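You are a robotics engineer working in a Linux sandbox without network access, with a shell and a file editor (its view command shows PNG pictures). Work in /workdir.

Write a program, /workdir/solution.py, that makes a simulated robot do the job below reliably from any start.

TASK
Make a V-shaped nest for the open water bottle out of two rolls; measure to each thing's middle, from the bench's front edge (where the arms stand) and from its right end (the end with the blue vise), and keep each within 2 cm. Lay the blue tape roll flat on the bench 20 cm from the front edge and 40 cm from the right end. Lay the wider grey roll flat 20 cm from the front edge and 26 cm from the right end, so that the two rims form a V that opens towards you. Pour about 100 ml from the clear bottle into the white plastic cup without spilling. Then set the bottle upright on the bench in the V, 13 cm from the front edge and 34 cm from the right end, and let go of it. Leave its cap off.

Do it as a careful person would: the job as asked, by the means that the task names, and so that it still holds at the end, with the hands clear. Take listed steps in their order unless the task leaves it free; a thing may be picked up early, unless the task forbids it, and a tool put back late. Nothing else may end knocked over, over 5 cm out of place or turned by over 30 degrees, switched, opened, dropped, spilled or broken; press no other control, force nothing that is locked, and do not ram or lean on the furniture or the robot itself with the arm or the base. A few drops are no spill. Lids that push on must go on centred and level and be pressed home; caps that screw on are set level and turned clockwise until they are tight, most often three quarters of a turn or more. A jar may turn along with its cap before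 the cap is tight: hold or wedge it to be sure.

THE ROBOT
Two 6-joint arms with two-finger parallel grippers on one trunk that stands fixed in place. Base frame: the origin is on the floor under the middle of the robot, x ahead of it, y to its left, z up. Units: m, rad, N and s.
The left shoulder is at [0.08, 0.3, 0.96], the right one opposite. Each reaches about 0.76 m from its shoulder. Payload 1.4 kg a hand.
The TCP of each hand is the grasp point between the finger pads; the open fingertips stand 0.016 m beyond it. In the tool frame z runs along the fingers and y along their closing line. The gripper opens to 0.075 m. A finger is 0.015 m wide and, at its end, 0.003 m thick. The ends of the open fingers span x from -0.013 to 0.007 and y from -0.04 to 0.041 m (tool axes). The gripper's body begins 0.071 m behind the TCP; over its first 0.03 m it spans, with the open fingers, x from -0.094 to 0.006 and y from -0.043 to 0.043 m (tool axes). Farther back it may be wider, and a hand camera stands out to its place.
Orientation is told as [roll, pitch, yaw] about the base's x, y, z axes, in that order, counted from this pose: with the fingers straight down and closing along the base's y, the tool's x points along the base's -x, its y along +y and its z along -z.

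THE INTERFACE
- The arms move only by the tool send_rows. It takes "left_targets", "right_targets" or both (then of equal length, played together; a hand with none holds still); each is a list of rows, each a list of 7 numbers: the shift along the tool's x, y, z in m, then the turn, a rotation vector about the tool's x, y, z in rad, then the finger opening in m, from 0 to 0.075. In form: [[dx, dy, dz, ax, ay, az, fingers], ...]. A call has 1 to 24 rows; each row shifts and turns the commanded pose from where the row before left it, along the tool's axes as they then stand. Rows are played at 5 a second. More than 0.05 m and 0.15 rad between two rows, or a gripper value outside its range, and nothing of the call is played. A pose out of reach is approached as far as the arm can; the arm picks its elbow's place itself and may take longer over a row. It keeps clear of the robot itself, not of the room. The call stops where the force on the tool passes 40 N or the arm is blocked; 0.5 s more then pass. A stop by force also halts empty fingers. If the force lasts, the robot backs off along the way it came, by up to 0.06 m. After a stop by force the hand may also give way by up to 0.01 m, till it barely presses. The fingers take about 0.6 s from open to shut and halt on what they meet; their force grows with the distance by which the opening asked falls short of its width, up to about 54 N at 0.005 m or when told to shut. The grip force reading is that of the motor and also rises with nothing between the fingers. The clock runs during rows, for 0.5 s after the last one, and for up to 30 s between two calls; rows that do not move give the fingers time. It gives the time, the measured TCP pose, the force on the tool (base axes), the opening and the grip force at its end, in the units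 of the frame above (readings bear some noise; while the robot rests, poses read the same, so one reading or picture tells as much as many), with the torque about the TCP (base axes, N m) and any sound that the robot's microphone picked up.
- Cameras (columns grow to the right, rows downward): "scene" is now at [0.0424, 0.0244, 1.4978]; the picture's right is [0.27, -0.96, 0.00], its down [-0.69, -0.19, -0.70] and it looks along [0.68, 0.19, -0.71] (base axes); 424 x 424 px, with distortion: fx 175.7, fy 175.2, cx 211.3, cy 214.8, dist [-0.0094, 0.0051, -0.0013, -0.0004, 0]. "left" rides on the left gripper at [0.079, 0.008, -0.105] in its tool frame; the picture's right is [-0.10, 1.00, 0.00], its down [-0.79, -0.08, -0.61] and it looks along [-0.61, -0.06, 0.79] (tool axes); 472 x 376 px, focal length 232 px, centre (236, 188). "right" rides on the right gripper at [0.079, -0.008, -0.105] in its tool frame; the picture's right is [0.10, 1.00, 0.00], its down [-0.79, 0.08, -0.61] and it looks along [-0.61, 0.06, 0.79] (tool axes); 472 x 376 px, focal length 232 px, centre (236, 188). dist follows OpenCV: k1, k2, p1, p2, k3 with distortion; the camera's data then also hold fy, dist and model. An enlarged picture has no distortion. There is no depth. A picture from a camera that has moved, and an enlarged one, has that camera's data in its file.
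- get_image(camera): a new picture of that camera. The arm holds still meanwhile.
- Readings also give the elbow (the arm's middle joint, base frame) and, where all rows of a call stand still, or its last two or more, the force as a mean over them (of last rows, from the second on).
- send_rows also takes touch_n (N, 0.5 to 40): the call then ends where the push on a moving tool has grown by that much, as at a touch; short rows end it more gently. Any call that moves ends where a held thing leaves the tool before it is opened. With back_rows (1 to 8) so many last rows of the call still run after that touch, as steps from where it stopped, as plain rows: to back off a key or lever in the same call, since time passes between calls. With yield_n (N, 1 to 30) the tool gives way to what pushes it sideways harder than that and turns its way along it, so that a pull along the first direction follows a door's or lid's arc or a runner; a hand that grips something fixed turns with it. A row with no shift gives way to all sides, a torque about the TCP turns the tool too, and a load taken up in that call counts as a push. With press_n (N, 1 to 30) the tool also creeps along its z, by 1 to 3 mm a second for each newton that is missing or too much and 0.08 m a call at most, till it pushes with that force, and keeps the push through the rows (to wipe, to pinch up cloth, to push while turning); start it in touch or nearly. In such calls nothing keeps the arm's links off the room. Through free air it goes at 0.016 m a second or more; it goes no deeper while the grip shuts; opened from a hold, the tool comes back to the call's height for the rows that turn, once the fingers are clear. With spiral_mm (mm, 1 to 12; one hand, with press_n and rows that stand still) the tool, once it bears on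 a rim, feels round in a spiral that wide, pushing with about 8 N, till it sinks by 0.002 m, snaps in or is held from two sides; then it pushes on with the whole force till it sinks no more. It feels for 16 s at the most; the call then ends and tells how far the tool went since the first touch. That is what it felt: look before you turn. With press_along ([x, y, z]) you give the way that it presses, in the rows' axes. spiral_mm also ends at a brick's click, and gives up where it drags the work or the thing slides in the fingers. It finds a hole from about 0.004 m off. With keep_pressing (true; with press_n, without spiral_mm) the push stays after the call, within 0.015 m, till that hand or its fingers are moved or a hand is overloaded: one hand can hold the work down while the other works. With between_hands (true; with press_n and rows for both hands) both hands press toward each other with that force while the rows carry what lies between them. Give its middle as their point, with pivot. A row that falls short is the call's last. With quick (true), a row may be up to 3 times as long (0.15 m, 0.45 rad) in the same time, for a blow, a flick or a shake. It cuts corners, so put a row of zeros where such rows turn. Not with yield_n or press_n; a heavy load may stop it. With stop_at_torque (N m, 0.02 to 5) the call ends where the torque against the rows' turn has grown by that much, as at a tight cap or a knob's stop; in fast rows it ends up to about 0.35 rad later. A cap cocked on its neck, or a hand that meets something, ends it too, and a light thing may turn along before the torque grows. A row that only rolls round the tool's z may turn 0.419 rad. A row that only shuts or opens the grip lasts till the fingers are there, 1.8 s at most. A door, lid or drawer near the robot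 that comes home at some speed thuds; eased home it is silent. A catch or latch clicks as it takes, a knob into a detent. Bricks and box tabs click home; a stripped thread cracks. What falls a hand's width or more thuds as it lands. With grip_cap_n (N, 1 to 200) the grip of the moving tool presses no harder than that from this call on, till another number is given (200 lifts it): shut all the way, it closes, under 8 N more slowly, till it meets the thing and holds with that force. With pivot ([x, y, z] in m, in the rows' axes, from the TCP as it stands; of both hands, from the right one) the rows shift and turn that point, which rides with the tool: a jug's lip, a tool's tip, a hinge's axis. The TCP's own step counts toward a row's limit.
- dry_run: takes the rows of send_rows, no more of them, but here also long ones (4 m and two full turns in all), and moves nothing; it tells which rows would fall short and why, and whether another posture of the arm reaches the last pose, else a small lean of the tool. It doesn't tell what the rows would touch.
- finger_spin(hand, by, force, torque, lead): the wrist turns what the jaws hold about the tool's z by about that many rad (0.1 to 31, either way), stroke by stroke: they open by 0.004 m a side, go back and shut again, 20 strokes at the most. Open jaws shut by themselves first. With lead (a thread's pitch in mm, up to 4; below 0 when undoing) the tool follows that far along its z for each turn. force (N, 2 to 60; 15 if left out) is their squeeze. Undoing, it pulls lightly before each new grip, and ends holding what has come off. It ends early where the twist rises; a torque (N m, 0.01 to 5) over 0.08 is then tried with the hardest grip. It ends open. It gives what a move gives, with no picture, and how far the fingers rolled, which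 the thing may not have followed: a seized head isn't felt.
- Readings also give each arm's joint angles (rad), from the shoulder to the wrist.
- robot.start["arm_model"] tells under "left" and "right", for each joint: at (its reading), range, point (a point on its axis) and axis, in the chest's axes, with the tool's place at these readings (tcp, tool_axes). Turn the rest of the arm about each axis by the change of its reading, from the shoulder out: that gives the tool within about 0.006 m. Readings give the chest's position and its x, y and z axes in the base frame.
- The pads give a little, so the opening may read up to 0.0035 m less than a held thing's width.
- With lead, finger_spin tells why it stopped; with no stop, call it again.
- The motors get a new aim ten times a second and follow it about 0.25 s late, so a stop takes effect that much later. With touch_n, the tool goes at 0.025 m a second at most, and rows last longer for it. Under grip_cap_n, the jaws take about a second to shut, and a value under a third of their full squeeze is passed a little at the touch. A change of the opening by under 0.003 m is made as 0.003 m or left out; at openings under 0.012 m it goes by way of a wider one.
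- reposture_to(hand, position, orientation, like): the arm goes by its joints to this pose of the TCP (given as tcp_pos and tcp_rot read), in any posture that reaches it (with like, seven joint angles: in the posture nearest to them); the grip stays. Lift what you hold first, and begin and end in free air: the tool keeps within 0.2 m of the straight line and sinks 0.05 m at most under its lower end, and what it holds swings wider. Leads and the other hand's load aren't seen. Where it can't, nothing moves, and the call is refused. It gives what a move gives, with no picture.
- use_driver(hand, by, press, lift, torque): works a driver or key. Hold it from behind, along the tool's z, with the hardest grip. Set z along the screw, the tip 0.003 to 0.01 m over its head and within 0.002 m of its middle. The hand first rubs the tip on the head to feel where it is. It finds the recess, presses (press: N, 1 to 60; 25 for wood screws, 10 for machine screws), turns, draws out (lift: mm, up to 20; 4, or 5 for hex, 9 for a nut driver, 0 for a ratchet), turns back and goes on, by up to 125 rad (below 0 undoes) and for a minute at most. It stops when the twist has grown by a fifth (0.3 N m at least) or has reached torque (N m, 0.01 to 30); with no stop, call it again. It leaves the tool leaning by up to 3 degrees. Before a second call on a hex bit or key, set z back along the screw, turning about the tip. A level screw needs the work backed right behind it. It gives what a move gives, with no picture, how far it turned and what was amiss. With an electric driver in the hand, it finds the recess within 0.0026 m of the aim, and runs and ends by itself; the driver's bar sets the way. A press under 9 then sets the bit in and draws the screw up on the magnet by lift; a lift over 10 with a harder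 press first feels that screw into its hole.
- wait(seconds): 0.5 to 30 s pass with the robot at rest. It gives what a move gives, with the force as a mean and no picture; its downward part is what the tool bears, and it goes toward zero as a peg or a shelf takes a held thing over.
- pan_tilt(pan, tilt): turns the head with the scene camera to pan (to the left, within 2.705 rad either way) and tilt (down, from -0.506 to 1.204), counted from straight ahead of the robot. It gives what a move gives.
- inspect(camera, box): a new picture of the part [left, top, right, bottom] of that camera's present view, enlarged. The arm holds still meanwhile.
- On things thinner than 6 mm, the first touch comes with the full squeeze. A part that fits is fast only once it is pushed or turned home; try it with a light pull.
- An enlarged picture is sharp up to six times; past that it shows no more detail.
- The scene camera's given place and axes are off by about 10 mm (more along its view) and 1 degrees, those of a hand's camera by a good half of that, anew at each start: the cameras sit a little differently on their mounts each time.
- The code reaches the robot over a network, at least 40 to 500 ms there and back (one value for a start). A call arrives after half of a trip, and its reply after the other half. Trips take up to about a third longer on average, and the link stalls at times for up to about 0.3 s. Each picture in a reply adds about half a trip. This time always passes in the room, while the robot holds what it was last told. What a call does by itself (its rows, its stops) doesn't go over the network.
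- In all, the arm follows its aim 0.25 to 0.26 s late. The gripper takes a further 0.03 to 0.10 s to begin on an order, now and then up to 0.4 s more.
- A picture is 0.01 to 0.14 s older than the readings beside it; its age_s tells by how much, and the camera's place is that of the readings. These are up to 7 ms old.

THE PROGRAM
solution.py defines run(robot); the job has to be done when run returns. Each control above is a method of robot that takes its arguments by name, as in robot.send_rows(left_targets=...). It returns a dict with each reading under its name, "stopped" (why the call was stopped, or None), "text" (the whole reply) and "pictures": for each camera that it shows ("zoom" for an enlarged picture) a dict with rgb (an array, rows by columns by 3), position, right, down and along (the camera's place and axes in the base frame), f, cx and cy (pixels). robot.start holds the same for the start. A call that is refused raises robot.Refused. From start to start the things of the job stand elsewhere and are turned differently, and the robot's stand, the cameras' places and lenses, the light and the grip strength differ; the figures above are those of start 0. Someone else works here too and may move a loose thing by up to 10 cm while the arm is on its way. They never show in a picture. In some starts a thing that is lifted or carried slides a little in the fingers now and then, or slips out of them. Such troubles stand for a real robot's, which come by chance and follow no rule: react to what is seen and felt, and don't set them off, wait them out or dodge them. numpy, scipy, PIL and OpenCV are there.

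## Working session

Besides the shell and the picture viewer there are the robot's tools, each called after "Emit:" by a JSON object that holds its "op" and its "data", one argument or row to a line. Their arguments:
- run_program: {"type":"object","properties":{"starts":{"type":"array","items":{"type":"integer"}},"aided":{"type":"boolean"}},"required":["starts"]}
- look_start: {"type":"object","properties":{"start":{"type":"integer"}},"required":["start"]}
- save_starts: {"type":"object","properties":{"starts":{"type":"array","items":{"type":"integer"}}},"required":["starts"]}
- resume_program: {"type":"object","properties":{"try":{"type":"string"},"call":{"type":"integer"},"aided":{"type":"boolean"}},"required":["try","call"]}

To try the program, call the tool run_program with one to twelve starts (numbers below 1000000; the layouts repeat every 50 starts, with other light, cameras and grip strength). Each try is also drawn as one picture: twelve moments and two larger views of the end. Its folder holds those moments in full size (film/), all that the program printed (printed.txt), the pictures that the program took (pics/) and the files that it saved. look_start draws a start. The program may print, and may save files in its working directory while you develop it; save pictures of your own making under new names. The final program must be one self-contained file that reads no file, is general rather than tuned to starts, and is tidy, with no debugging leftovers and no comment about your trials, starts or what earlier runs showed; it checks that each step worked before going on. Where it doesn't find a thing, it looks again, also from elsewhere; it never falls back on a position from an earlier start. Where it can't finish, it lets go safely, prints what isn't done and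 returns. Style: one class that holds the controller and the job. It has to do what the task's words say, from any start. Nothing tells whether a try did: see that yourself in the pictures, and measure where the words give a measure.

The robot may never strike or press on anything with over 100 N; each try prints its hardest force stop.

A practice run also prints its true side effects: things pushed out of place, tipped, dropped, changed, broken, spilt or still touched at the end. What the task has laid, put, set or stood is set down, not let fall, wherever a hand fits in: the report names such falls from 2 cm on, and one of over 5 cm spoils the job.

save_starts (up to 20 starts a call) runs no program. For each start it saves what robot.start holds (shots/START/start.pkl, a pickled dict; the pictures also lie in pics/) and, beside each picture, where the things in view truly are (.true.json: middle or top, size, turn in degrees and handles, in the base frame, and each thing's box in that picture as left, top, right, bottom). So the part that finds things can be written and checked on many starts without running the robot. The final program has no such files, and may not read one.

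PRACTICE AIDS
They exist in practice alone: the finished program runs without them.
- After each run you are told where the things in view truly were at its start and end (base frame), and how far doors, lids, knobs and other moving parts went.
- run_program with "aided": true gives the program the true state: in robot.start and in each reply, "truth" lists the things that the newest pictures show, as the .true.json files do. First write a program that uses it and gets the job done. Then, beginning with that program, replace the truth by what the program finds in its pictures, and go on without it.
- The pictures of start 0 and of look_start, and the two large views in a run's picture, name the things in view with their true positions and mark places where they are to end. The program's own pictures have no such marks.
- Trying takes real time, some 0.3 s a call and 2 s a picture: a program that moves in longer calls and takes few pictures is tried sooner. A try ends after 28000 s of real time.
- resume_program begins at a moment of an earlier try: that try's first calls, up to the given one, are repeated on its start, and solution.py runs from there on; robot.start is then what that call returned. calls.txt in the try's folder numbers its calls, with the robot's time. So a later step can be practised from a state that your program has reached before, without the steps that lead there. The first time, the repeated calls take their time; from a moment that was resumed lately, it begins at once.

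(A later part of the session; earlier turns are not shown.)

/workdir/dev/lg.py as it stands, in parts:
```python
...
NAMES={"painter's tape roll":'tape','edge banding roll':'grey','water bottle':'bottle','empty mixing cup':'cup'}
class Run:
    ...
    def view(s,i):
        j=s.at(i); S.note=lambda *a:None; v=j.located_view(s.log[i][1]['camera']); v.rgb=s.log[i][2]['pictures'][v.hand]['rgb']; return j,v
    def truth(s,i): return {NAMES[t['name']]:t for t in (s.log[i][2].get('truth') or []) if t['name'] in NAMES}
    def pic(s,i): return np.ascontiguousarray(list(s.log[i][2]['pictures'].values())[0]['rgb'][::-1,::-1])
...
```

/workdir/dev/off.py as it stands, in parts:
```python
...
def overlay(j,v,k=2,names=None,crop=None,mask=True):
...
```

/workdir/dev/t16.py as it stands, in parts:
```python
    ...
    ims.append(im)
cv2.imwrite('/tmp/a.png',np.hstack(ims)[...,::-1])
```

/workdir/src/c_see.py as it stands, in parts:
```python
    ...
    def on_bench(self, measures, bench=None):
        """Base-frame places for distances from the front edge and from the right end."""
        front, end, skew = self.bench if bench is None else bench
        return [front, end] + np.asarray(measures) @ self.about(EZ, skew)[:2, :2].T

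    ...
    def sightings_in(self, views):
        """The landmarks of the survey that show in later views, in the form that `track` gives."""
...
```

Emit:
{"op": "run_program", "data": {
  "starts": [1,25,8,14],
  "aided": true
}}

```text
start 1: the program ran to its end; ended at 510 s after 356 calls; force stops 0; side effects: none; picture: runs/012_start1/film.png
truly, at the start (base frame, m): painter's tape roll middle [0.612, 0.301, 0.878], turned -86.0 degrees; main bench top top [0.55, 0.35, 0.86], turned -90.0 degrees; edge banding roll middle [0.573, -0.222, 0.871], turned -88.0 degrees; water bottle middle [0.483, 0.231, 0.966], turned 22.0 degrees; empty mixing cup middle [0.635, 0.147, 0.903], turned -10.0 degrees; moisture meter middle [0.72, -0.257, 0.874], turned -90.0 degrees; oak flooring sample middle [0.55, 0.52, 0.871], turned -90.0 degrees; main bench middle drawer middle [0.601, 0.35, 0.719], slid to 0.0 (shut 0.0, open 0.36); main bench right drawer middle [0.601, -0.077, 0.719], slid to 0.0 (shut 0.0, open 0.36); lid middle [0.65, 0.41, 0.866], turned -90.0 degrees; oak filler block middle [0.74, 0.41, 0.88], turned -90.0 degrees
truly, at the end (base frame, m): painter's tape roll middle [0.627, 0.042, 0.878], turned -112.0 degrees; main bench top top [0.55, 0.35, 0.86], turned -90.0 degrees; edge banding roll middle [0.629, -0.099, 0.871], turned -77.0 degrees; water bottle middle [0.544, -0.015, 0.966], turned -2.0 degrees; empty mixing cup middle [0.636, 0.145, 0.903], turned -6.0 degrees
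truly, parts that move: main bench middle drawer slides from 0 (shut) to 360 (open) mm: 0 at the start, 0 to 0 on the way, 0 at the end; main bench right drawer slides from 0 (shut) to 360 (open) mm: 0 at the start, 0 to 0 on the way, 0 at the end; moisture meter button slides from 0 (shut) to 4 (open) mm: -0 at the start, -0 to -0 on the way, -0 at the end; right cleat screw slides from 0 (shut) to 20 (open) mm: 0 at the start, 0 to 0 on the way, 0 at the end; left cleat screw slides from 0 (shut) to 20 (open) mm: 0 at the start, 0 to 0 on the way, 0 at the end

start 25: the program ran to its end; ended at 508 s after 335 calls; force stops 0; side effects: none; picture: runs/012_start25/film.png
truly, at the start (base frame, m): painter's tape roll middle [0.637, 0.31, 0.878], turned 1.0 degrees; main bench top top [0.55, 0.35, 0.86], turned -90.0 degrees; edge banding roll middle [0.599, -0.206, 0.871], turned 171.0 degrees; water bottle middle [0.476, 0.047, 0.966], turned -21.0 degrees; empty mixing cup middle [0.659, 0.083, 0.903], turned 24.0 degrees; oak flooring sample middle [0.55, 0.52, 0.871], turned -90.0 degrees; main bench middle drawer middle [0.601, 0.35, 0.719], slid to 0.0 (shut 0.0, open 0.36); lid middle [0.65, 0.41, 0.866], turned -90.0 degrees; moisture meter middle [0.72, -0.257, 0.874], turned -90.0 degrees; moisture meter button middle [0.72, -0.215, 0.893], slid to -0.0 (shut 0.0, open 0.004); main bench right drawer middle [0.601, -0.077, 0.719], slid to 0.0 (shut 0.0, open 0.36); oak filler block middle [0.74, 0.41, 0.88], turned -90.0 degrees; right cleat screw middle [0.74, 0.57, 0.913], slid to 0.0 (shut 0.0, open 0.02)
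truly, at the end (base frame, m): painter's tape roll middle [0.615, 0.046, 0.878], turned -24.0 degrees; main bench top top [0.55, 0.35, 0.86], turned -90.0 degrees; edge banding roll middle [0.596, -0.211, 0.871], turned 176.0 degrees; water bottle middle [0.468, -0.099, 0.966], turned -34.0 degrees; empty mixing cup middle [0.695, 0.109, 0.903], turned 25.0 degrees; moisture meter middle [0.72, -0.257, 0.874], turned -90.0 degrees; moisture meter button middle [0.72, -0.215, 0.893], slid to -0.0 (shut 0.0, open 0.004); cedar offcut middle [0.875, 0.08, 0.872], turned -90.0 degrees
truly, parts that move: main bench middle drawer slides from 0 (shut) to 360 (open) mm: 0 at the start, 0 to 0 on the way, 0 at the end; moisture meter button slides from 0 (shut) to 4 (open) mm: -0 at the start, -0 to -0 on the way, -0 at the end; main bench right drawer slides from 0 (shut) to 360 (open) mm: 0 at the start, 0 to 0 on the way, 0 at the end; right cleat screw slides from 0 (shut) to 20 (open) mm: 0 at the start, 0 to 0 on the way, 0 at the end; light tester voltage dial turns from 0 (shut) to 60 (open) degrees: 0 at the start, 0 to 0 on the way, 0 at the end
the grey is not in the grip
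the grey is not in the grip
the grey is not in the grip
the grey is not in the grip

start 8: the program ran to its end; ended at 452 s after 268 calls; force stops 0; side effects: water bottle is still touched; picture: runs/012_start8/film.png
truly, at the start (base frame, m): painter's tape roll middle [0.614, 0.228, 0.878], turned 91.0 degrees; main bench top top [0.55, 0.3, 0.86], turned -90.0 degrees; edge banding roll middle [0.585, -0.226, 0.871], turned 80.0 degrees; water bottle middle [0.473, 0.046, 0.966], turned 158.0 degrees; empty mixing cup middle [0.662, 0.102, 0.903], turned -63.0 degrees; oak flooring sample middle [0.55, 0.47, 0.871], turned -90.0 degrees; lid middle [0.65, 0.36, 0.866], turned -90.0 degrees; main bench middle drawer middle [0.601, 0.3, 0.719], slid to 0.0 (shut 0.0, open 0.36); main bench right drawer middle [0.601, -0.127, 0.719], slid to 0.0 (shut 0.0, open 0.36); moisture meter middle [0.72, -0.307, 0.874], turned -90.0 degrees; moisture meter button middle [0.72, -0.265, 0.893], slid to -0.0 (shut 0.0, open 0.004); oak filler block middle [0.74, 0.36, 0.88], turned -90.0 degrees; right cleat screw middle [0.74, 0.52, 0.913], slid to 0.0 (shut 0.0, open 0.02); sample drawer front middle [0.55, 0.7, 0.873], turned -90.0 degrees; hanging cleat middle [0.74, 0.58, 0.879], turned -90.0 degrees
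truly, at the end (base frame, m): painter's tape roll middle [0.629, -0.002, 0.878], turned 69.0 degrees; main bench top top [0.55, 0.3, 0.86], turned -90.0 degrees; edge banding roll middle [0.62, -0.14, 0.871], turned 91.0 degrees; water bottle middle [0.488, -0.137, 0.968], turned 150.0 degrees; empty mixing cup middle [0.662, 0.102, 0.903], turned -63.0 degrees; moisture meter button middle [0.72, -0.265, 0.893], slid to -0.0 (shut 0.0, open 0.004); moisture meter middle [0.72, -0.307, 0.874], turned -90.0 degrees
truly, parts that move: main bench middle drawer slides from 0 (shut) to 360 (open) mm: 0 at the start, 0 to 0 on the way, 0 at the end; main bench right drawer slides from 0 (shut) to 360 (open) mm: 0 at the start, 0 to 0 on the way, 0 at the end; moisture meter button slides from 0 (shut) to 4 (open) mm: -0 at the start, -0 to -0 on the way, -0 at the end; right cleat screw slides from 0 (shut) to 20 (open) mm: 0 at the start, 0 to 0 on the way, 0 at the end
the move was stopped: stopped in row 5 (right hand): the held thing left the tool; the commanded pose is now the measured one
the move was stopped: stopped in row 5 (left hand): the held thing left the tool; the commanded pose is now the measured one
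    ~~~~~~~~~~~~~~^^
  File "solution.py", line 1223, in break_off
    self.play({hand: self.line(hand, self.raised(tcp[:2], self.grip.offset[2]), axes, 0.003)}, 0.0)
    ~~~~~~~~~^^^^^^^^^^^^^^^^^^^^^^^^^^^^^^^^^^^^^^^^^^^^^^^^^^^^^^^^^^^^^^^^^^^^^^^^^^^^^^^^^^^^^^
  File "solution.py", line 258, in play
    raise RuntimeError("the move was stopped: %s" % self.reading["stopped"])
RuntimeError: the move was stopped: stopped in row 24 (left hand): the arm was blocked; the commanded pose is now the measured one

start 14: the program ran to its end; ended at 549 s after 415 calls; force stops 0; side effects: none; picture: runs/012_start14/film.png
truly, at the start (base frame, m): painter's tape roll middle [0.62, 0.22, 0.878], turned -90.0 degrees; main bench top top [0.55, 0.3, 0.86], turned -90.0 degrees; edge banding roll middle [0.597, -0.254, 0.871], turned -100.0 degrees; water bottle middle [0.484, 0.145, 0.966], turned -72.0 degrees; empty mixing cup middle [0.668, 0.059, 0.903], turned -159.0 degrees; oak flooring sample middle [0.55, 0.47, 0.871], turned -90.0 degrees; lid middle [0.65, 0.36, 0.866], turned -90.0 degrees; main bench middle drawer middle [0.601, 0.3, 0.719], slid to 0.0 (shut 0.0, open 0.36); main bench right drawer middle [0.601, -0.127, 0.719], slid to 0.0 (shut 0.0, open 0.36); moisture meter middle [0.72, -0.307, 0.874], turned -90.0 degrees; moisture meter button middle [0.72, -0.265, 0.893], slid to -0.0 (shut 0.0, open 0.004); oak filler block middle [0.74, 0.36, 0.88], turned -90.0 degrees; sample drawer front middle [0.55, 0.7, 0.873], turned -90.0 degrees; hanging cleat middle [0.74, 0.58, 0.879], turned -90.0 degrees
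truly, at the end (base frame, m): painter's tape roll middle [0.627, -0.005, 0.878], turned -111.0 degrees; main bench top top [0.55, 0.3, 0.86], turned -90.0 degrees; edge banding roll middle [0.628, -0.145, 0.871], turned -89.0 degrees; water bottle middle [0.546, -0.06, 0.966], turned -98.0 degrees; empty mixing cup middle [0.696, 0.082, 0.903], turned -161.0 degrees
truly, parts that move: main bench middle drawer slides from 0 (shut) to 360 (open) mm: 0 at the start, 0 to 0 on the way, 0 at the end; main bench right drawer slides from 0 (shut) to 360 (open) mm: 0 at the start, 0 to 0 on the way, 0 at the end; moisture meter button slides from 0 (shut) to 4 (open) mm: -0 at the start, -0 to -0 on the way, -0 at the end; bench drill chuck turns from 0 (shut) to 360 (open) degrees: -0 at the start, -0 to -0 on the way, -0 at the end; right cleat screw slides from 0 (shut) to 20 (open) mm: 0 at the start, 0 to 0 on the way, 0 at the end; hinge plate screw slides from 0 (shut) to 14 (open) mm: 14 at the start, 14 to 14 on the way, 14 at the end; left cleat screw slides from 0 (shut) to 20 (open) mm: 0 at the start, 0 to 0 on the way, 0 at the end
```

```bash
cd /workdir; for s in 1 14; do echo == $s; grep -E "MOVE|POUR|TROUBLE|places|miss|tilt|arrived" runs/012_start$s/notes.txt | cut -c1-130 | awk '{printf "%s%s", $0, ($2=="tilt"||$2=="miss"||$2=="arrived")?" | ":"\n"}'; done
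```

```text
== 1
23 places tape=[190.3,652.9] grey=[151.4,126.8] cup=[213.9,498.4] bottle=[61.8,582.6]
23 MOVE bottle left [0.0,73.0] 0 [61.8,582.6,46.0,750.0] 0.5711
37 arrived [-1.1,-1.6,-0.6] | 60 miss [-3.4,-7.1] 0.008 | 68 MOVE tape left [-12.0,42.0] -0.047 [190.6,652.5,204.0,391.6] 0.9008
82 arrived [1.0,-0.7,0.6] | 113 miss [-0.1,4.8] 0.003 | 124 miss [2.1,-0.8] 0.003 | 133 MOVE grey right [-12.0,40.0] -0.049 [151.4,126.8,201.6,253.0] 0.5429
149 arrived [-1.1,-0.3,0.1] | 167 miss [-1.1,-0.1] 0.003 | 177 POUR left [24.0,80.0] 1 0 True
193 arrived [1.0,-0.5,1.4] | 218 tilt 52.5 0 | 221 tilt 55 0 | 224 tilt 57.5 0 | 227 tilt 60 0 | 230 tilt 62.5 0 | 233 tilt 65 0 | 236 tilt 67.5 0 | 239 tilt 70 0 | 242 tilt 72.5 0 | 245 tilt 75 0 | 248 tilt 77.5 0 | 251 tilt 80 39.46 | 254 tilt 81.73 72.94 | 257 tilt 82.5 80.15 | 260 tilt 83.07 91.55 | 263 tilt 83.47 88.43 | 266 tilt 83.87 101 | 293 miss [-6.3,-2.0] 0.003 | 306 miss [3.7,-2.4] 0.003 | 319 miss [-3.1,1.0] 0.003 | 332 miss [0.6,-1.7] 0.003 | 356 places tape=[206.8,392.4] grey=[207.8,250.2] cup=[215.9,496.1] bottle=[124.1,334.1]
== 14
23 places tape=[198.9,622.3] grey=[175.6,144.6] cup=[247.7,459.7] bottle=[63.1,546.6]
23 MOVE bottle right [0.0,80.0] 0 [63.1,546.6,66.0,670.0] 0.1478
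37 arrived [0.6,0.9,0.7] | 60 miss [4.3,-8.3] 0.008 | 69 miss [1.7,-0.7] 0.008 | 77 MOVE cup left [0.0,58.0] -0.039 [245.4,459.3,268.8,487.8] 0.5727
95 arrived [1.0,0.2,2.7] | 111 miss [-7.5,1.1] 0.003 | 122 miss [-1.2,-1.5] 0.003 | 130 MOVE tape left [24.0,60.0] -0.047 [197.4,621.1,201.4,396.1] 1.686
144 arrived [0.2,0.3,0.3] | 171 miss [-0.7,6.7] 0.003 | 183 miss [0.5,-1.3] 0.003 | 192 MOVE grey right [0.0,40.0] -0.049 [173.1,143.3,202.9,254.9] 0.4007
206 arrived [-0.5,1.0,-0.3] | 228 miss [0.4,-0.2] 0.003 | 237 POUR left [24.0,80.0] 1 0 True
253 arrived [0.5,1.0,0.4] | 277 tilt 52.5 0 | 280 tilt 55 0 | 283 tilt 57.5 0 | 286 tilt 60 0 | 289 tilt 62.5 0 | 292 tilt 65 0 | 295 tilt 67.5 0 | 298 tilt 70 0 | 301 tilt 72.5 0 | 304 tilt 75 0 | 307 tilt 77.5 0 | 310 tilt 80 0 | 313 tilt 82.5 0 | 316 tilt 85 0 | 319 tilt 87.5 57.61 | 322 tilt 88.71 92.59 | 325 tilt 89.11 105.2 | 352 miss [-7.6,6.4] 0.003 | 365 miss [2.3,-5.2] 0.003 | 378 miss [-1.8,2.5] 0.003 | 391 miss [1.0,-1.6] 0.003 | 415 places tape=[206.3,395.9] grey=[206.7,254.4] cup=[277.4,482.7] bottle=[126.0,339.6]
```

View /workdir/runs/012_start1/film.png

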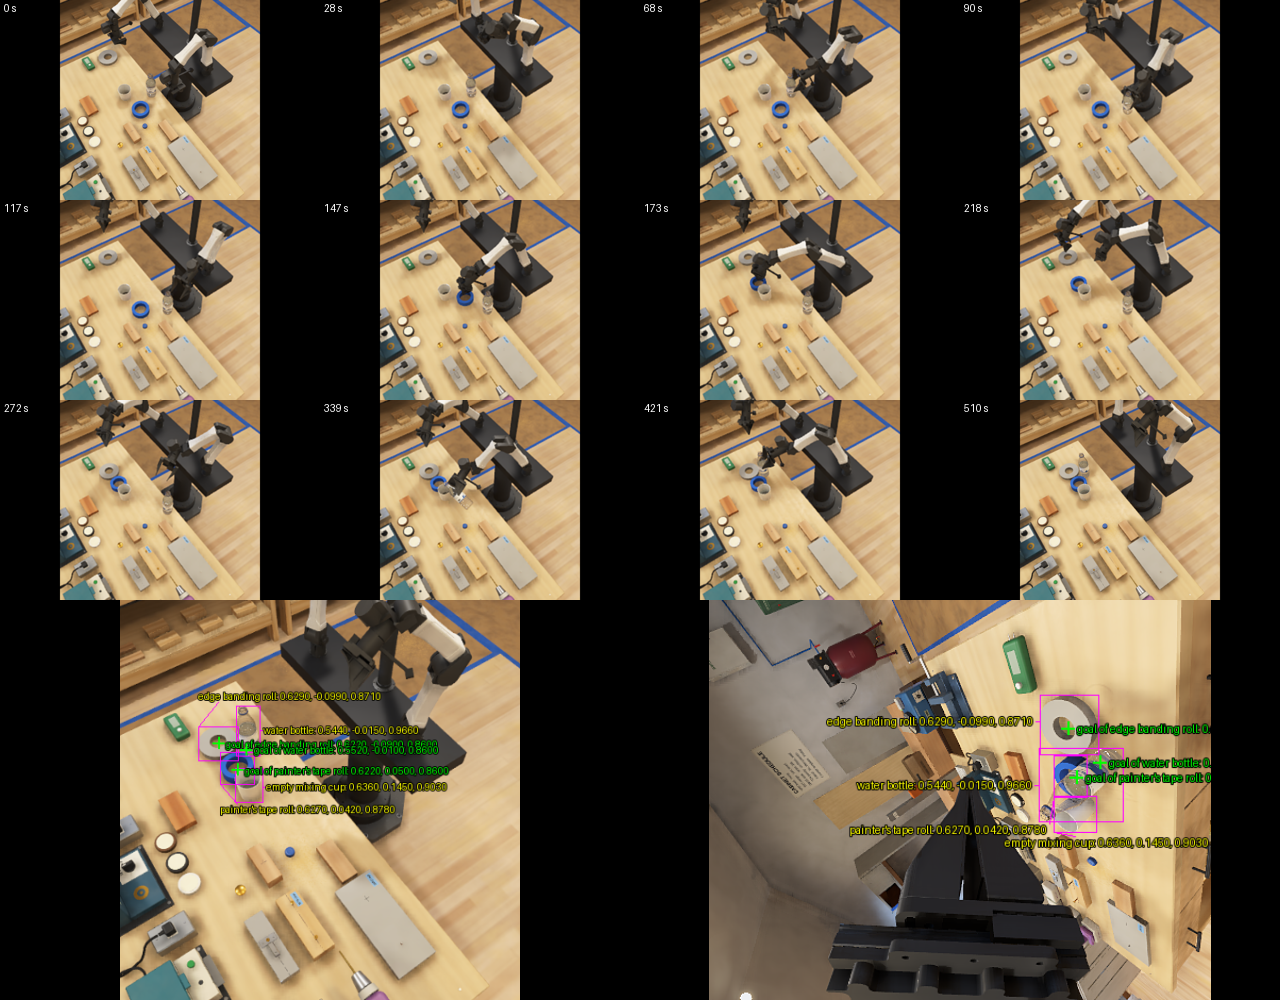

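```bash
cd /workdir; grep -E "MOVE|POUR|TROUBLE|places|miss|tilt|arrived|width|sight grey" runs/012_start25/notes.txt | cut -c1-130 | awk '{printf "%s%s", $0, ($2=="tilt"||$2=="miss"||$2=="arrived"||$2=="width")?" | ":"\n"}' | head -30; echo; grep -E "MOVE|POUR|TROUBLE|places|miss|tilt|arrived|width" runs/012_start8/notes.txt | cut -c1-130 | awk '{printf "%s%s", $0, ($2=="tilt"||$2=="miss"||$2=="arrived"||$2=="width")?" | ":"\n"}'; ls -la --time-style=full-iso runs/012_*/notes.txt
```

```text
23 places tape=[216.3,662.2] grey=[177.6,142.5] cup=[238.6,433.4] bottle=[54.6,397.1]
23 MOVE cup left [0.0,64.0] 0.039 [238.6,433.4,271.9,460.9] 0.6525
36 arrived [-0.3,-0.5,0.6] | 38 width 0.0057 | 42 width 0.0057 | 45 width 0.0057 | 56 miss [-3.6,2.9] 0.003 | 67 miss [0.8,2.0] 0.003 | 75 MOVE bottle left [0.0,80.0] 0 [54.6,397.1,46.0,250.0] 0.2334
88 arrived [-0.3,0.7,-0.8] | 90 width 0.0625 | 95 width 0.0625 | 101 width 0.0625 | 108 miss [-9.5,1.4] 0.008 | 117 miss [2.1,0.9] 0.008 | 125 MOVE tape left [0.0,42.0] -0.047 [212.8,663.3,189.4,395.6] 0.4513
138 arrived [0.1,-0.4,0.3] | 140 width 0.0213 | 143 width 0.0213 | 154 width 0.0213 | 166 miss [3.4,5.6] 0.003 | 178 miss [1.1,-0.1] 0.003 | 187 MOVE grey right [12.0,54.0] -0.049 [176.2,140.7,203.7,256.3] 1.551
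194 sight grey [-2.8,1.1] [-1.7,0.5,-2.7]
196 sight grey [0.9,-0.9] [1.0,-3.1,-0.2]
199 sight grey [-1.3,-1.0] [-0.8,-1.1,-0.1]
201 arrived [-0.8,0.8,-0.2] | 203 width 0.0475 | 203 TROUBLE the grey is not in the grip
224 places tape=[194.5,396.5] grey=[179.5,141.5] cup=[276.3,460.0] bottle=[46.5,249.7]
224 MOVE grey right [12.0,47.0] -0.049 [179.5,141.5,202.2,257.5] 1.323
234 sight grey [-4.6,0.7] [-0.9,0.7,-2.7]
238 sight grey [0.8,-0.9] [0.8,-2.2,-0.1]
241 sight grey [-1.1,-0.5] [-0.5,-1.4,-0.2]
243 arrived [-0.7,0.7,-1.9] | 245 width 0.048 | 245 TROUBLE the grey is not in the grip
266 places tape=[194.5,396.4] grey=[178.0,140.0] cup=[276.5,459.6] bottle=[46.5,249.5]
266 MOVE grey right [12.0,47.0] -0.049 [178.0,140.0,202.2,257.5] 1.323
276 sight grey [-5.6,1.1] [-1.8,1.1,-2.7]
279 sight grey [1.3,-0.4] [1.0,-3.3,-0.2]
282 sight grey [-1.4,-1.0] [-0.0,-0.9,-0.3]
284 arrived [-0.9,0.5,-2.6] | 286 width 0.0477 | 286 TROUBLE the grey is not in the grip
307 places tape=[194.6,396.5] grey=[176.4,138.8] cup=[276.4,460.3] bottle=[46.6,249.4]
307 MOVE grey right [12.0,47.0] -0.049 [176.4,138.8,202.1,257.6] 1.318
317 sight grey [-4.3,0.7] [-0.4,0.8,-2.4]
321 sight grey [-3.2,-1.9] [-0.1,-3.9,-1.4]
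324 sight grey [0.3,-0.5] [0.0,-0.7,0.1]
326 arrived [-0.1,0.2,-1.5] | 328 width 0.0473 | 328 TROUBLE the grey is not in the grip

23 places tape=[193.3,629.9] grey=[163.6,172.4] cup=[241.8,502.7] bottle=[51.5,445.6]
23 MOVE bottle left [0.0,80.0] 0 [51.5,445.6,46.0,250.0] 0.2694
37 arrived [-0.3,0.5,-0.8] | 39 width 0.0624 | 43 width 0.0624 | 50 width 0.0624 | 60 miss [-8.2,1.0] 0.008 | 71 miss [3.7,-1.4] 0.008 | 79 MOVE tape left [-12.0,54.0] -0.047 [188.3,628.9,203.9,399.5] 1.216
93 arrived [-0.2,-0.4,-0.1] | 95 width 0.0216 | 98 width 0.0216 | 110 width 0.0216 | 121 miss [1.2,5.8] 0.003 | 128 miss [0.5,-0.8] 0.003 | 136 MOVE grey right [12.0,40.0] -0.049 [160.0,173.3,203.2,256.0] 1.846
153 arrived [-1.3,0.6,-1.1] | 155 width 0.0434 | 158 width 0.0434 | 161 TROUBLE the move was stopped: stopped in row 5 (right hand): the held thing left the tool; the commanded pose is now the measu
182 places tape=[208.9,397.5] grey=[196.6,233.7] cup=[242.2,502.1] bottle=[44.8,248.9]
182 MOVE grey right [12.0,54.0] -0.049 [196.6,233.7,202.7,256.2] 2.075
206 arrived [-2.2,0.4,-4.4] | 208 width 0.0456 | 212 width 0.0439 | 214 width 0.0439 | 225 miss [-10.0,2.7] 0.003 | 236 miss [-0.2,-0.1] 0.003 | 244 POUR left [0.0,80.0] 1 0.03 True
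259 arrived [-1.7,-1.2,-1.7] | 261 width 0.0626 | 265 width 0.0626 | 267 TROUBLE the move was stopped: stopped in row 5 (left hand): the held thing left the tool; the commanded pose is now the measur
-rw-r--r-- 1 agent agent 7672 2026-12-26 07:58:22.432866821 +0000 runs/012_start1/notes.txt
-rw-r--r-- 1 agent agent 9376 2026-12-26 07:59:41.853586939 +0000 runs/012_start14/notes.txt
-rw-r--r-- 1 agent agent 7669 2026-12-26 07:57:23.665821090 +0000 runs/012_start25/notes.txt
-rw-r--r-- 1 agent agent 6395 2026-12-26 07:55:51.420708935 +0000 runs/012_start8/notes.txt
```

```bash
cd /workdir; python dev/lg.py 012:8 154 166 | sed "s/'cup.*//;s/'tape[^)]*), //" | cut -c1-200; python dev/lg.py 012:8 260 270 | cut -c1-230;  python dev/lg.py 012:25 199 204 | cut -c1-230; cat > dev/t18.py <<'E'
from lg import *
# montage of pictures: run:start:i,i,i ...
ims=[]
for a in sys.argv[2:]:
    r,s,I=a.split(':'); R=Run(r+':'+s)
    for i in map(int,I.split(',')):
        while 'pictures' not in R.log[i][2] or not R.log[i][2]['pictures']: i+=1
        im=R.pic(i); cv2.putText(im,'%s:%d'%(s,i),(4,16),0,.55,(255,255,0),1); ims.append(im)
c=int(sys.argv[1]); ims+=[ims[0]*0]*(-len(ims)%c)
M=np.vstack([np.hstack(ims[i:i+c]) for i in range(0,len(ims),c)]); k=min(1,1420/M.shape[1])
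cv2.imwrite('/tmp/a.png',cv2.resize(M,None,fx=k,fy=k,interpolation=cv2.INTER_AREA)[...,::-1])
E
python dev/t18.py 3 012:25:199,202 012:8:154,156,159,262,266
```

```text
154 get_image right {'grey': ([0.585, -0.226, 0.871], 0), 'bottle': ([0.466, -0.148, 0.966], 0), 
155 253.8 r 6 tcp [168 123  18] err [-0.3  0.5 -1.5] [ 0.1 -0.   0.5 -0.6 -0.   0.1] w 0.0434 F [-2.1, -0.4, 1.0]  
156 get_image right {'grey': ([0.584, -0.226, 0.871], 0), 'bottle': ([0.466, -0.148, 0.966], 0), 
157 256.3 r 6 tcp [166 121  24] err [-1.9 -0.6 -5.8] [ 0.1  0.5  0.   0.3 -0.3 -0.2] w 0.0434 F [0.1, 0.0, -4.3]  
158 257.6 r 2 tcp [168 122  30] err [ 0.1 -0.3 -0.3] [ 0.1  0.2 -0.4  0.4 -0.3 -0.1] w 0.0434 F [1.2, -0.7, -3.7]  
159 get_image right {'grey': ([0.584, -0.227, 0.881], 1), 'bottle': ([0.466, -0.148, 0.966], 0), 
160 259.9 r 5 tcp [191 161  37] err [ 1.3 -1.5  6.3] [-0.1 -0.8  0.3 -0.4 -0.2 -0.1] w 0.0434 F [-7.2, -0.6, -2.0]  
161 262.4 r 5 tcp [217 193  45] err [ 6.2  1.9 14.5] [ 0.  -1.  -0.4 -1.1  0.3  0.3] w 0.0022 F [0.4, 0.4, -0.3] stopped in row 5 (right hand): the held thing left the tool; the commanded pose is now 
162 265.3 r 10 tcp [227 194  37] err [ 9.5  1.5 18.9] [-0.  -0.7 -1.7 -0.5  0.1  0.1] w 0.0000 F [2.5, 0.8, 5.2]  
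163 267.8 r 6 tcp [230 195  38] err [3.2 0.7 1. ] [-0.  -0.1  0.7 -1.7  0.1  0.3] w 0.0694 F [2.7, 0.1, 3.8]  
164 269.2 r 3 tcp [218 193  37] err [ -8.4  -0.7 -16.3] [-0.   0.5  1.6  0.4  0.1  0.3] w 0.0694 F [-0.7, -0.8, 0.0]  
165 270.6 r 3 tcp [223 193  54] err [ -3.7  -1.  -15.1] [-0.1  0.9  0.9 -0.1  0.1  0. ] w 0.0694 F [-1.4, -0.2, -1.3]  
166 272.1 r 3 tcp [224 193  69] err [ -3.1  -0.6 -15.1] [ 0.   0.9  1.  -0.2 -0.2  0.1] w 0.0694 F [-3.5, -0.3, -2.4]  
260 get_image left {'tape': ([0.629, -0.002, 0.878], 0), 'grey': ([0.62, -0.14, 0.871], 0), 'bottle': ([0.466, -0.148, 0.966], 0), 'cup': ([0.662, 0.102, 0.903], 0)}
261 437.2 l 6 tcp [ 41 256 100] err [-0.6 -0.4 -1.2] [-0.1  0.  -0.2  0.6  0.2 -0.1] w 0.0626 F [-2.8, 3.6, 0.7]  
262 get_image left {'tape': ([0.629, -0.002, 0.878], 0), 'grey': ([0.62, -0.14, 0.871], 0), 'bottle': ([0.465, -0.149, 0.967], 0), 'cup': ([0.662, 0.102, 0.903], 0)}
263 439.8 l 6 tcp [ 42 256 103] err [-0.2 -0.8 -9.2] [-0.   1.  -0.1  0.   0.  -0.3] w 0.0626 F [-0.3, 0.4, -7.1]  
264 441.0 l 2 tcp [ 41 257 108] err [-1.2  0.1 -4.1] [-0.1  0.1 -0.1  0.9  0.1 -0. ] w 0.0626 F [0.4, -1.5, -7.4]  
265 442.3 l 2 tcp [ 41 257 110] err [-1.1  0.5 -2.7] [-0.  -0.  -0.1  0.9 -0.  -0.1] w 0.0626 F [2.0, -0.3, -7.2]  
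266 get_image left {'tape': ([0.629, -0.002, 0.878], 0), 'grey': ([0.62, -0.14, 0.871], 0), 'bottle': ([0.464, -0.148, 0.973], 1), 'cup': ([0.662, 0.102, 0.903], 0)}
267 445.5 l 5 tcp [ 60 281 169] err [ 3.9 -9.9 56.6] [-0.1 -2.2 -1.2 -6.  -1.  -0.1] w 0.0418 F [-0.8, -0.5, 0.0] stopped in row 5 (left hand): the held thing left the tool; the commanded pose is now the measured one 
268 451.7 l 24 tcp [ 62 274 170] err [ 1.4 -6.7 69.7] [-0.3 -2.4 -1.1 -8.6 -0.1 -0.3] w 0.0403 F [-0.4, -0.5, 1.5] stopped in row 24 (left hand): the arm was blocked; the commanded pose is now the measured one 
199 get_image right {'tape': ([0.615, 0.046, 0.878], 0), 'grey': ([0.599, -0.206, 0.871], 0), 'bottle': ([0.468, -0.099, 0.966], 0), 'cup': ([0.695, 0.109, 0.903], 0)}
200 283.3 r 4 tcp [187  96  36] err [-0.6  0.8 -0. ] [ 0.1 -0.1  0.2 -0.  -0.1  0.1] w 0.0702 F [1.7, -0.4, 2.6]  
201 284.8 r 4 tcp [187  96  19] err [-0.8  0.8 -0.2] [ 0.1 -0.1  0.1  0.1 -0.1  0. ] w 0.0702 F [-1.5, 0.0, 2.3]  
202 get_image right {'tape': ([0.615, 0.046, 0.878], 0), 'grey': ([0.599, -0.206, 0.871], 0), 'bottle': ([0.468, -0.099, 0.966], 0), 'cup': ([0.695, 0.109, 0.903], 0)}
203 287.5 r 6 tcp [188  96  20] err [-0.2  0.9  0.6] [ 0.1 -0.1  0.2 -0.2 -0.1  0.3] w 0.0475 F [-1.2, -1.0, 1.6]  
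204 288.6 r 2 tcp [188  96  20] err [-0.2  0.9  0.6] [ 0.1 -0.1  0.2 -0.2 -0.1  0.3] w 0.0475 F [-0.8, -0.7, 2.7]  
```

View /tmp/a.png

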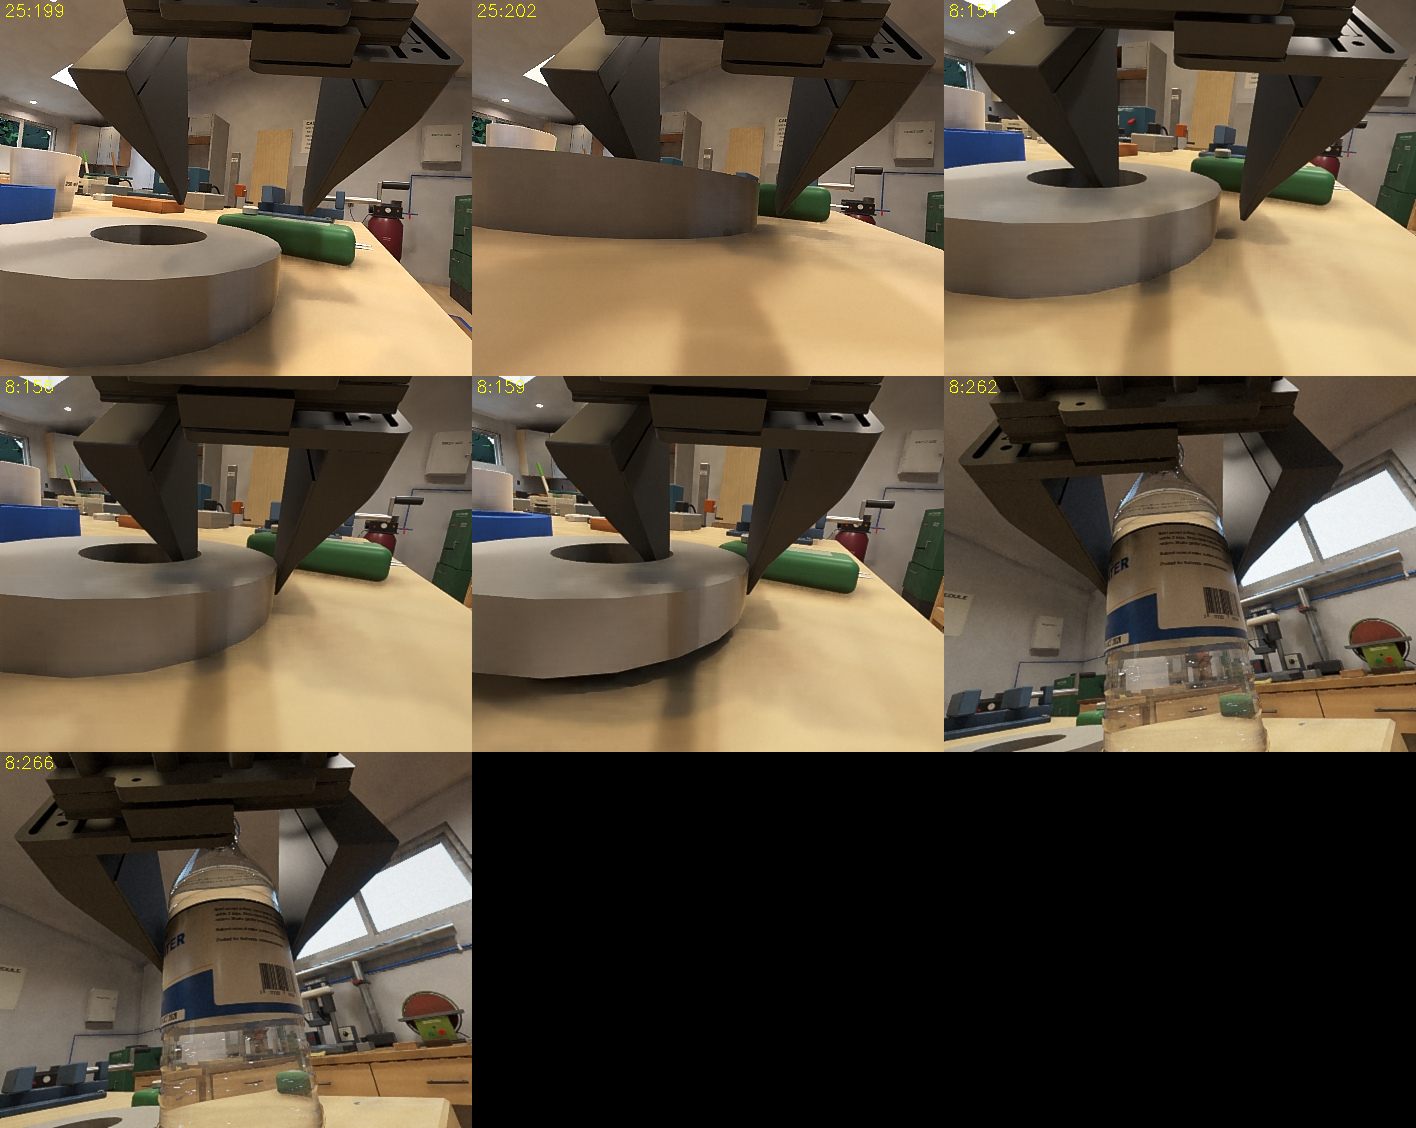

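View /workdir/runs/012_start8/film.png

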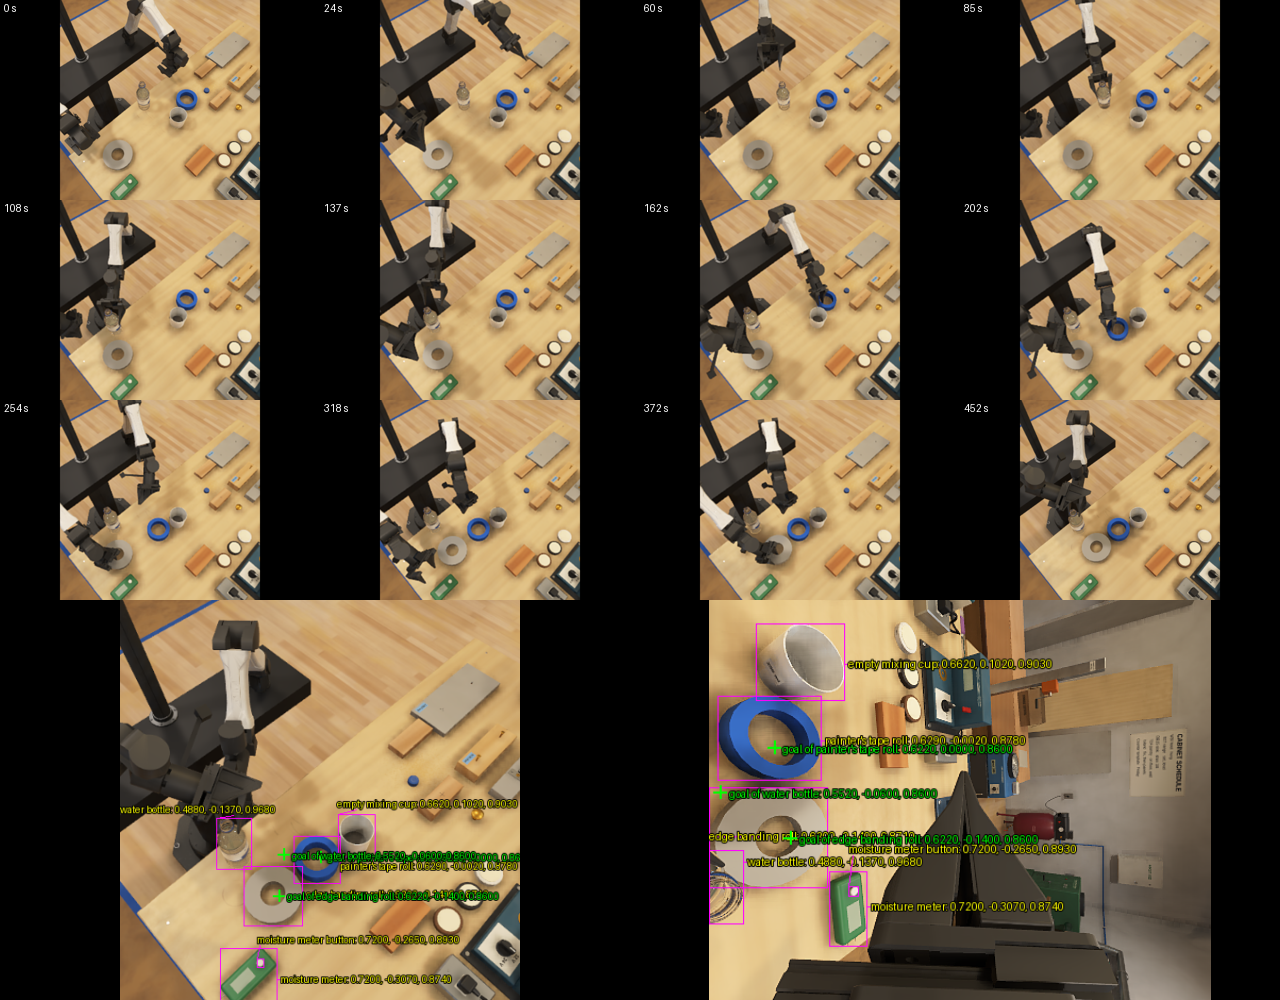

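```bash
cd /workdir; cat > dev/t19.py <<'E'
from lg import *
import re
# watcher measures against truth
for a in sys.argv[1:]:
    R=Run(a); T0={NAMES.get(t['name'],t['name']):t for c in R.start['truth'] for t in [c]}
    corner=truth(int(a.split(':')[1]))['corner']; print('==',a)
    for n in R.notes:
        w=n.split(); i=int(w[0])
        if w[1] in('MOVE','POUR','station','TROUBLE'): print('\n'+n[:70],end=' ')
        if w[1] in('watch','places'):
            k=i
            while not R.truth(k): k-=1
            T=R.truth(k); o=[]
            for m in re.finditer(r'(\w+)=\[(.*?),(.*?)\]',n):
                if m[1] in T:
                    c=np.array(T[m[1]]['centre'][:2])
                    o.append(m[1][0]+'%+.0f%+.0f'%tuple(np.array([float(m[2]),float(m[3])])-(c-corner)*1e3))
            print('|',i,' '.join(o),end=' ')
    print()
E
python dev/t19.py 012:1 012:14; python dev/t18.py 4 012:1:214,215,248,251,254,260,266,274 012:14:316,319,322,325
```

```text
== 012:1
| 23 t+0+2 g+0-1 c+1+1 b+1+2 
23 MOVE bottle left [0.0,73.0] 0 [61.8,582.6,46.0,750.0] 0.5711 
23 station right 8307 0.2005 0.541 | 29 t-0+2 c+1+1 b+0+2 | 60 t+1+2 c+1+1 b+1+8 | 68 t+1+2 c+0+1 b+1+6 
68 MOVE tape left [-12.0,42.0] -0.047 [190.6,652.5,204.0,391.6] 0.9008 
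68 station right 6897 0.1851 0.4904 | 74 t-1-1 c-0-0 b-4+9 | 113 t-3-0 b-4+9 | 124 t-3+0 b-5+8 | 133 t-2-1 c-2+1 b-4+6 
133 MOVE grey right [-12.0,40.0] -0.049 [151.4,126.8,201.6,253.0] 0.54 
133 station left 29908 0.781 0.3233 | 140 t-3+2 b-5+11 | 167 t-4+3 g-4+2 b-4+9 | 177 t-3+2 g-4+2 b-5+10 
177 POUR left [24.0,80.0] 1 0 True 
177 station right 25353 0.7488 0.4342 | 182 t-3+2 g-4+2 c-2+1 | 208 t-2-0 g-4+1 c-1-0 | 214 t-2-2 g-5+1 c-1-1 
272 station right 5064 0.4901 0.3591 | 293 t-2+1 g-3+1 b-1+4 | 306 t-3+2 g-3+1 b-3+5 | 319 t-2+2 g-3+1 b-1+4 | 332 t-2+2 g-3+1 b-2+5 | 342 t-2+1 g-2+0 b-2+1 | 356 t+2+0 g+1-1 c+2+1 b+2-1 
== 012:14
| 23 t+1+2 g+1-1 c+2+1 b+1+2 
23 MOVE bottle right [0.0,80.0] 0 [63.1,546.6,66.0,670.0] 0.1478 
23 station left 27979 0.8382 0.2749 | 29 t-0+2 c-0+0 b-1-4 | 60 t-1+2 c-1+1 b-1+0 | 69 t-1+2 c-1+1 b-2+1 | 77 t-1+1 c-1+0 b-2-1 
77 MOVE cup left [0.0,58.0] -0.039 [245.4,459.3,268.8,487.8] 0.5727 
77 station right 9236 0.347 0.3999 | 84 c-1+0 | 111 c-1+6 | 122 c-1+6 | 130 c-4-0 
130 MOVE tape left [24.0,60.0] -0.047 [197.4,621.1,201.4,396.1] 1.686 
130 station right 13630 0.1923 0.4685 | 136 t-2+3 g-0-3 c-3+0 b-7+8 | 171 t-4+1 g-1-3 c-3+2 | 183 t-4+2 g-2-3 c-4+1 | 192 t-3-0 g-2-3 c-4-0 
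192 MOVE grey right [0.0,40.0] -0.049 [173.1,143.3,202.9,254.9] 0.4007 
192 station left 27677 0.8045 0.3109 | 198 t-3+0 g-3-2 c-4-0 | 228 t-4+1 g-4+0 c-5+0 | 237 t-4+1 g-4-0 c-5-0 
237 POUR left [24.0,80.0] 1 0 True 
237 station right 20109 0.7106 0.4629 | 242 t-1-0 g-3-1 c-3+0 | 267 t-0-1 g-2-2 c+1-0 | 273 t+0-1 g-1-2 c+1-0 
331 station right 19514 0.53 0.3776 | 352 t-2-1 g-1-1 c-0-1 b-2-1 | 365 t-2-1 g-1-2 c-0-0 b-3-1 | 378 t-2-1 g-1-2 c+0-0 b-2-0 | 391 t-2-1 g-2-2 c+0-0 b-1-0 | 401 t-2-0 g-2-3 c+0-1 b-2-1 | 415 t+1+1 g+1-1 c+3+1 b+2-0 
```

View /tmp/a.png

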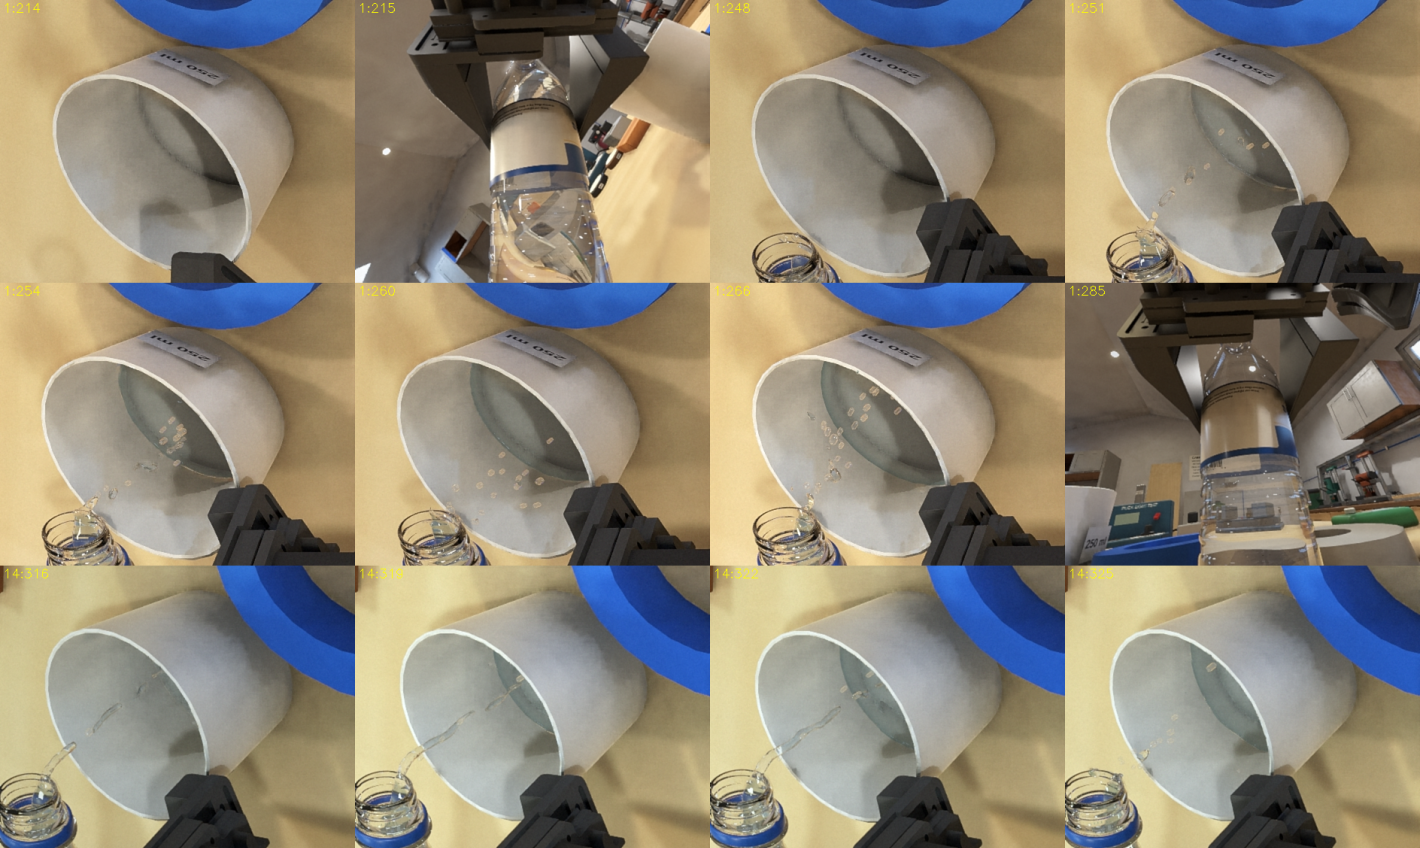

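```bash
cd /workdir; cat > dev/t20.py <<'E'
from lg import *
ims=[]
for a in sys.argv[1:]:
    r,s,i=a.split(':'); R=Run(r+':'+s); i=int(i)
    while R.log[i][0]!='get_image': i-=1
    j,v=R.view(i); sg=j.sightings_in([v]); corner=truth(int(s))['corner']
    for n,t in R.truth(i).items(): j.place[n]=j.on_bench(np.array(t['centre'][:2])-corner+[.004,0])
    o=overlay(j,v,1.5); 
    for p in sg[2]: cv2.circle(o,(int(o.shape[1]-p[0]*1.5),int(o.shape[0]-p[1]*1.5)),4,(0,255,255),1)
    print(a,len(sg[0]),np.degrees(v.play)); ims.append(o)
cv2.imwrite('/tmp/a.png',np.vstack([np.hstack(ims[:2]),np.hstack(ims[2:])])[...,::-1])
E
python dev/t20.py 012:1:60 012:1:167 012:14:171 012:1:306
```

```text
012:1:60 21 [-0.032  0.363 -0.067 -0.196 -0.291 -0.087]
012:1:167 46 [-0.019  0.289  0.152  0.064  0.136  0.108]
012:14:171 8 [-0.24   0.115  0.168  0.059 -0.402 -0.139]
012:1:306 50 [ 0.192 -0.139  0.064  0.322 -0.03   0.09 ]
```

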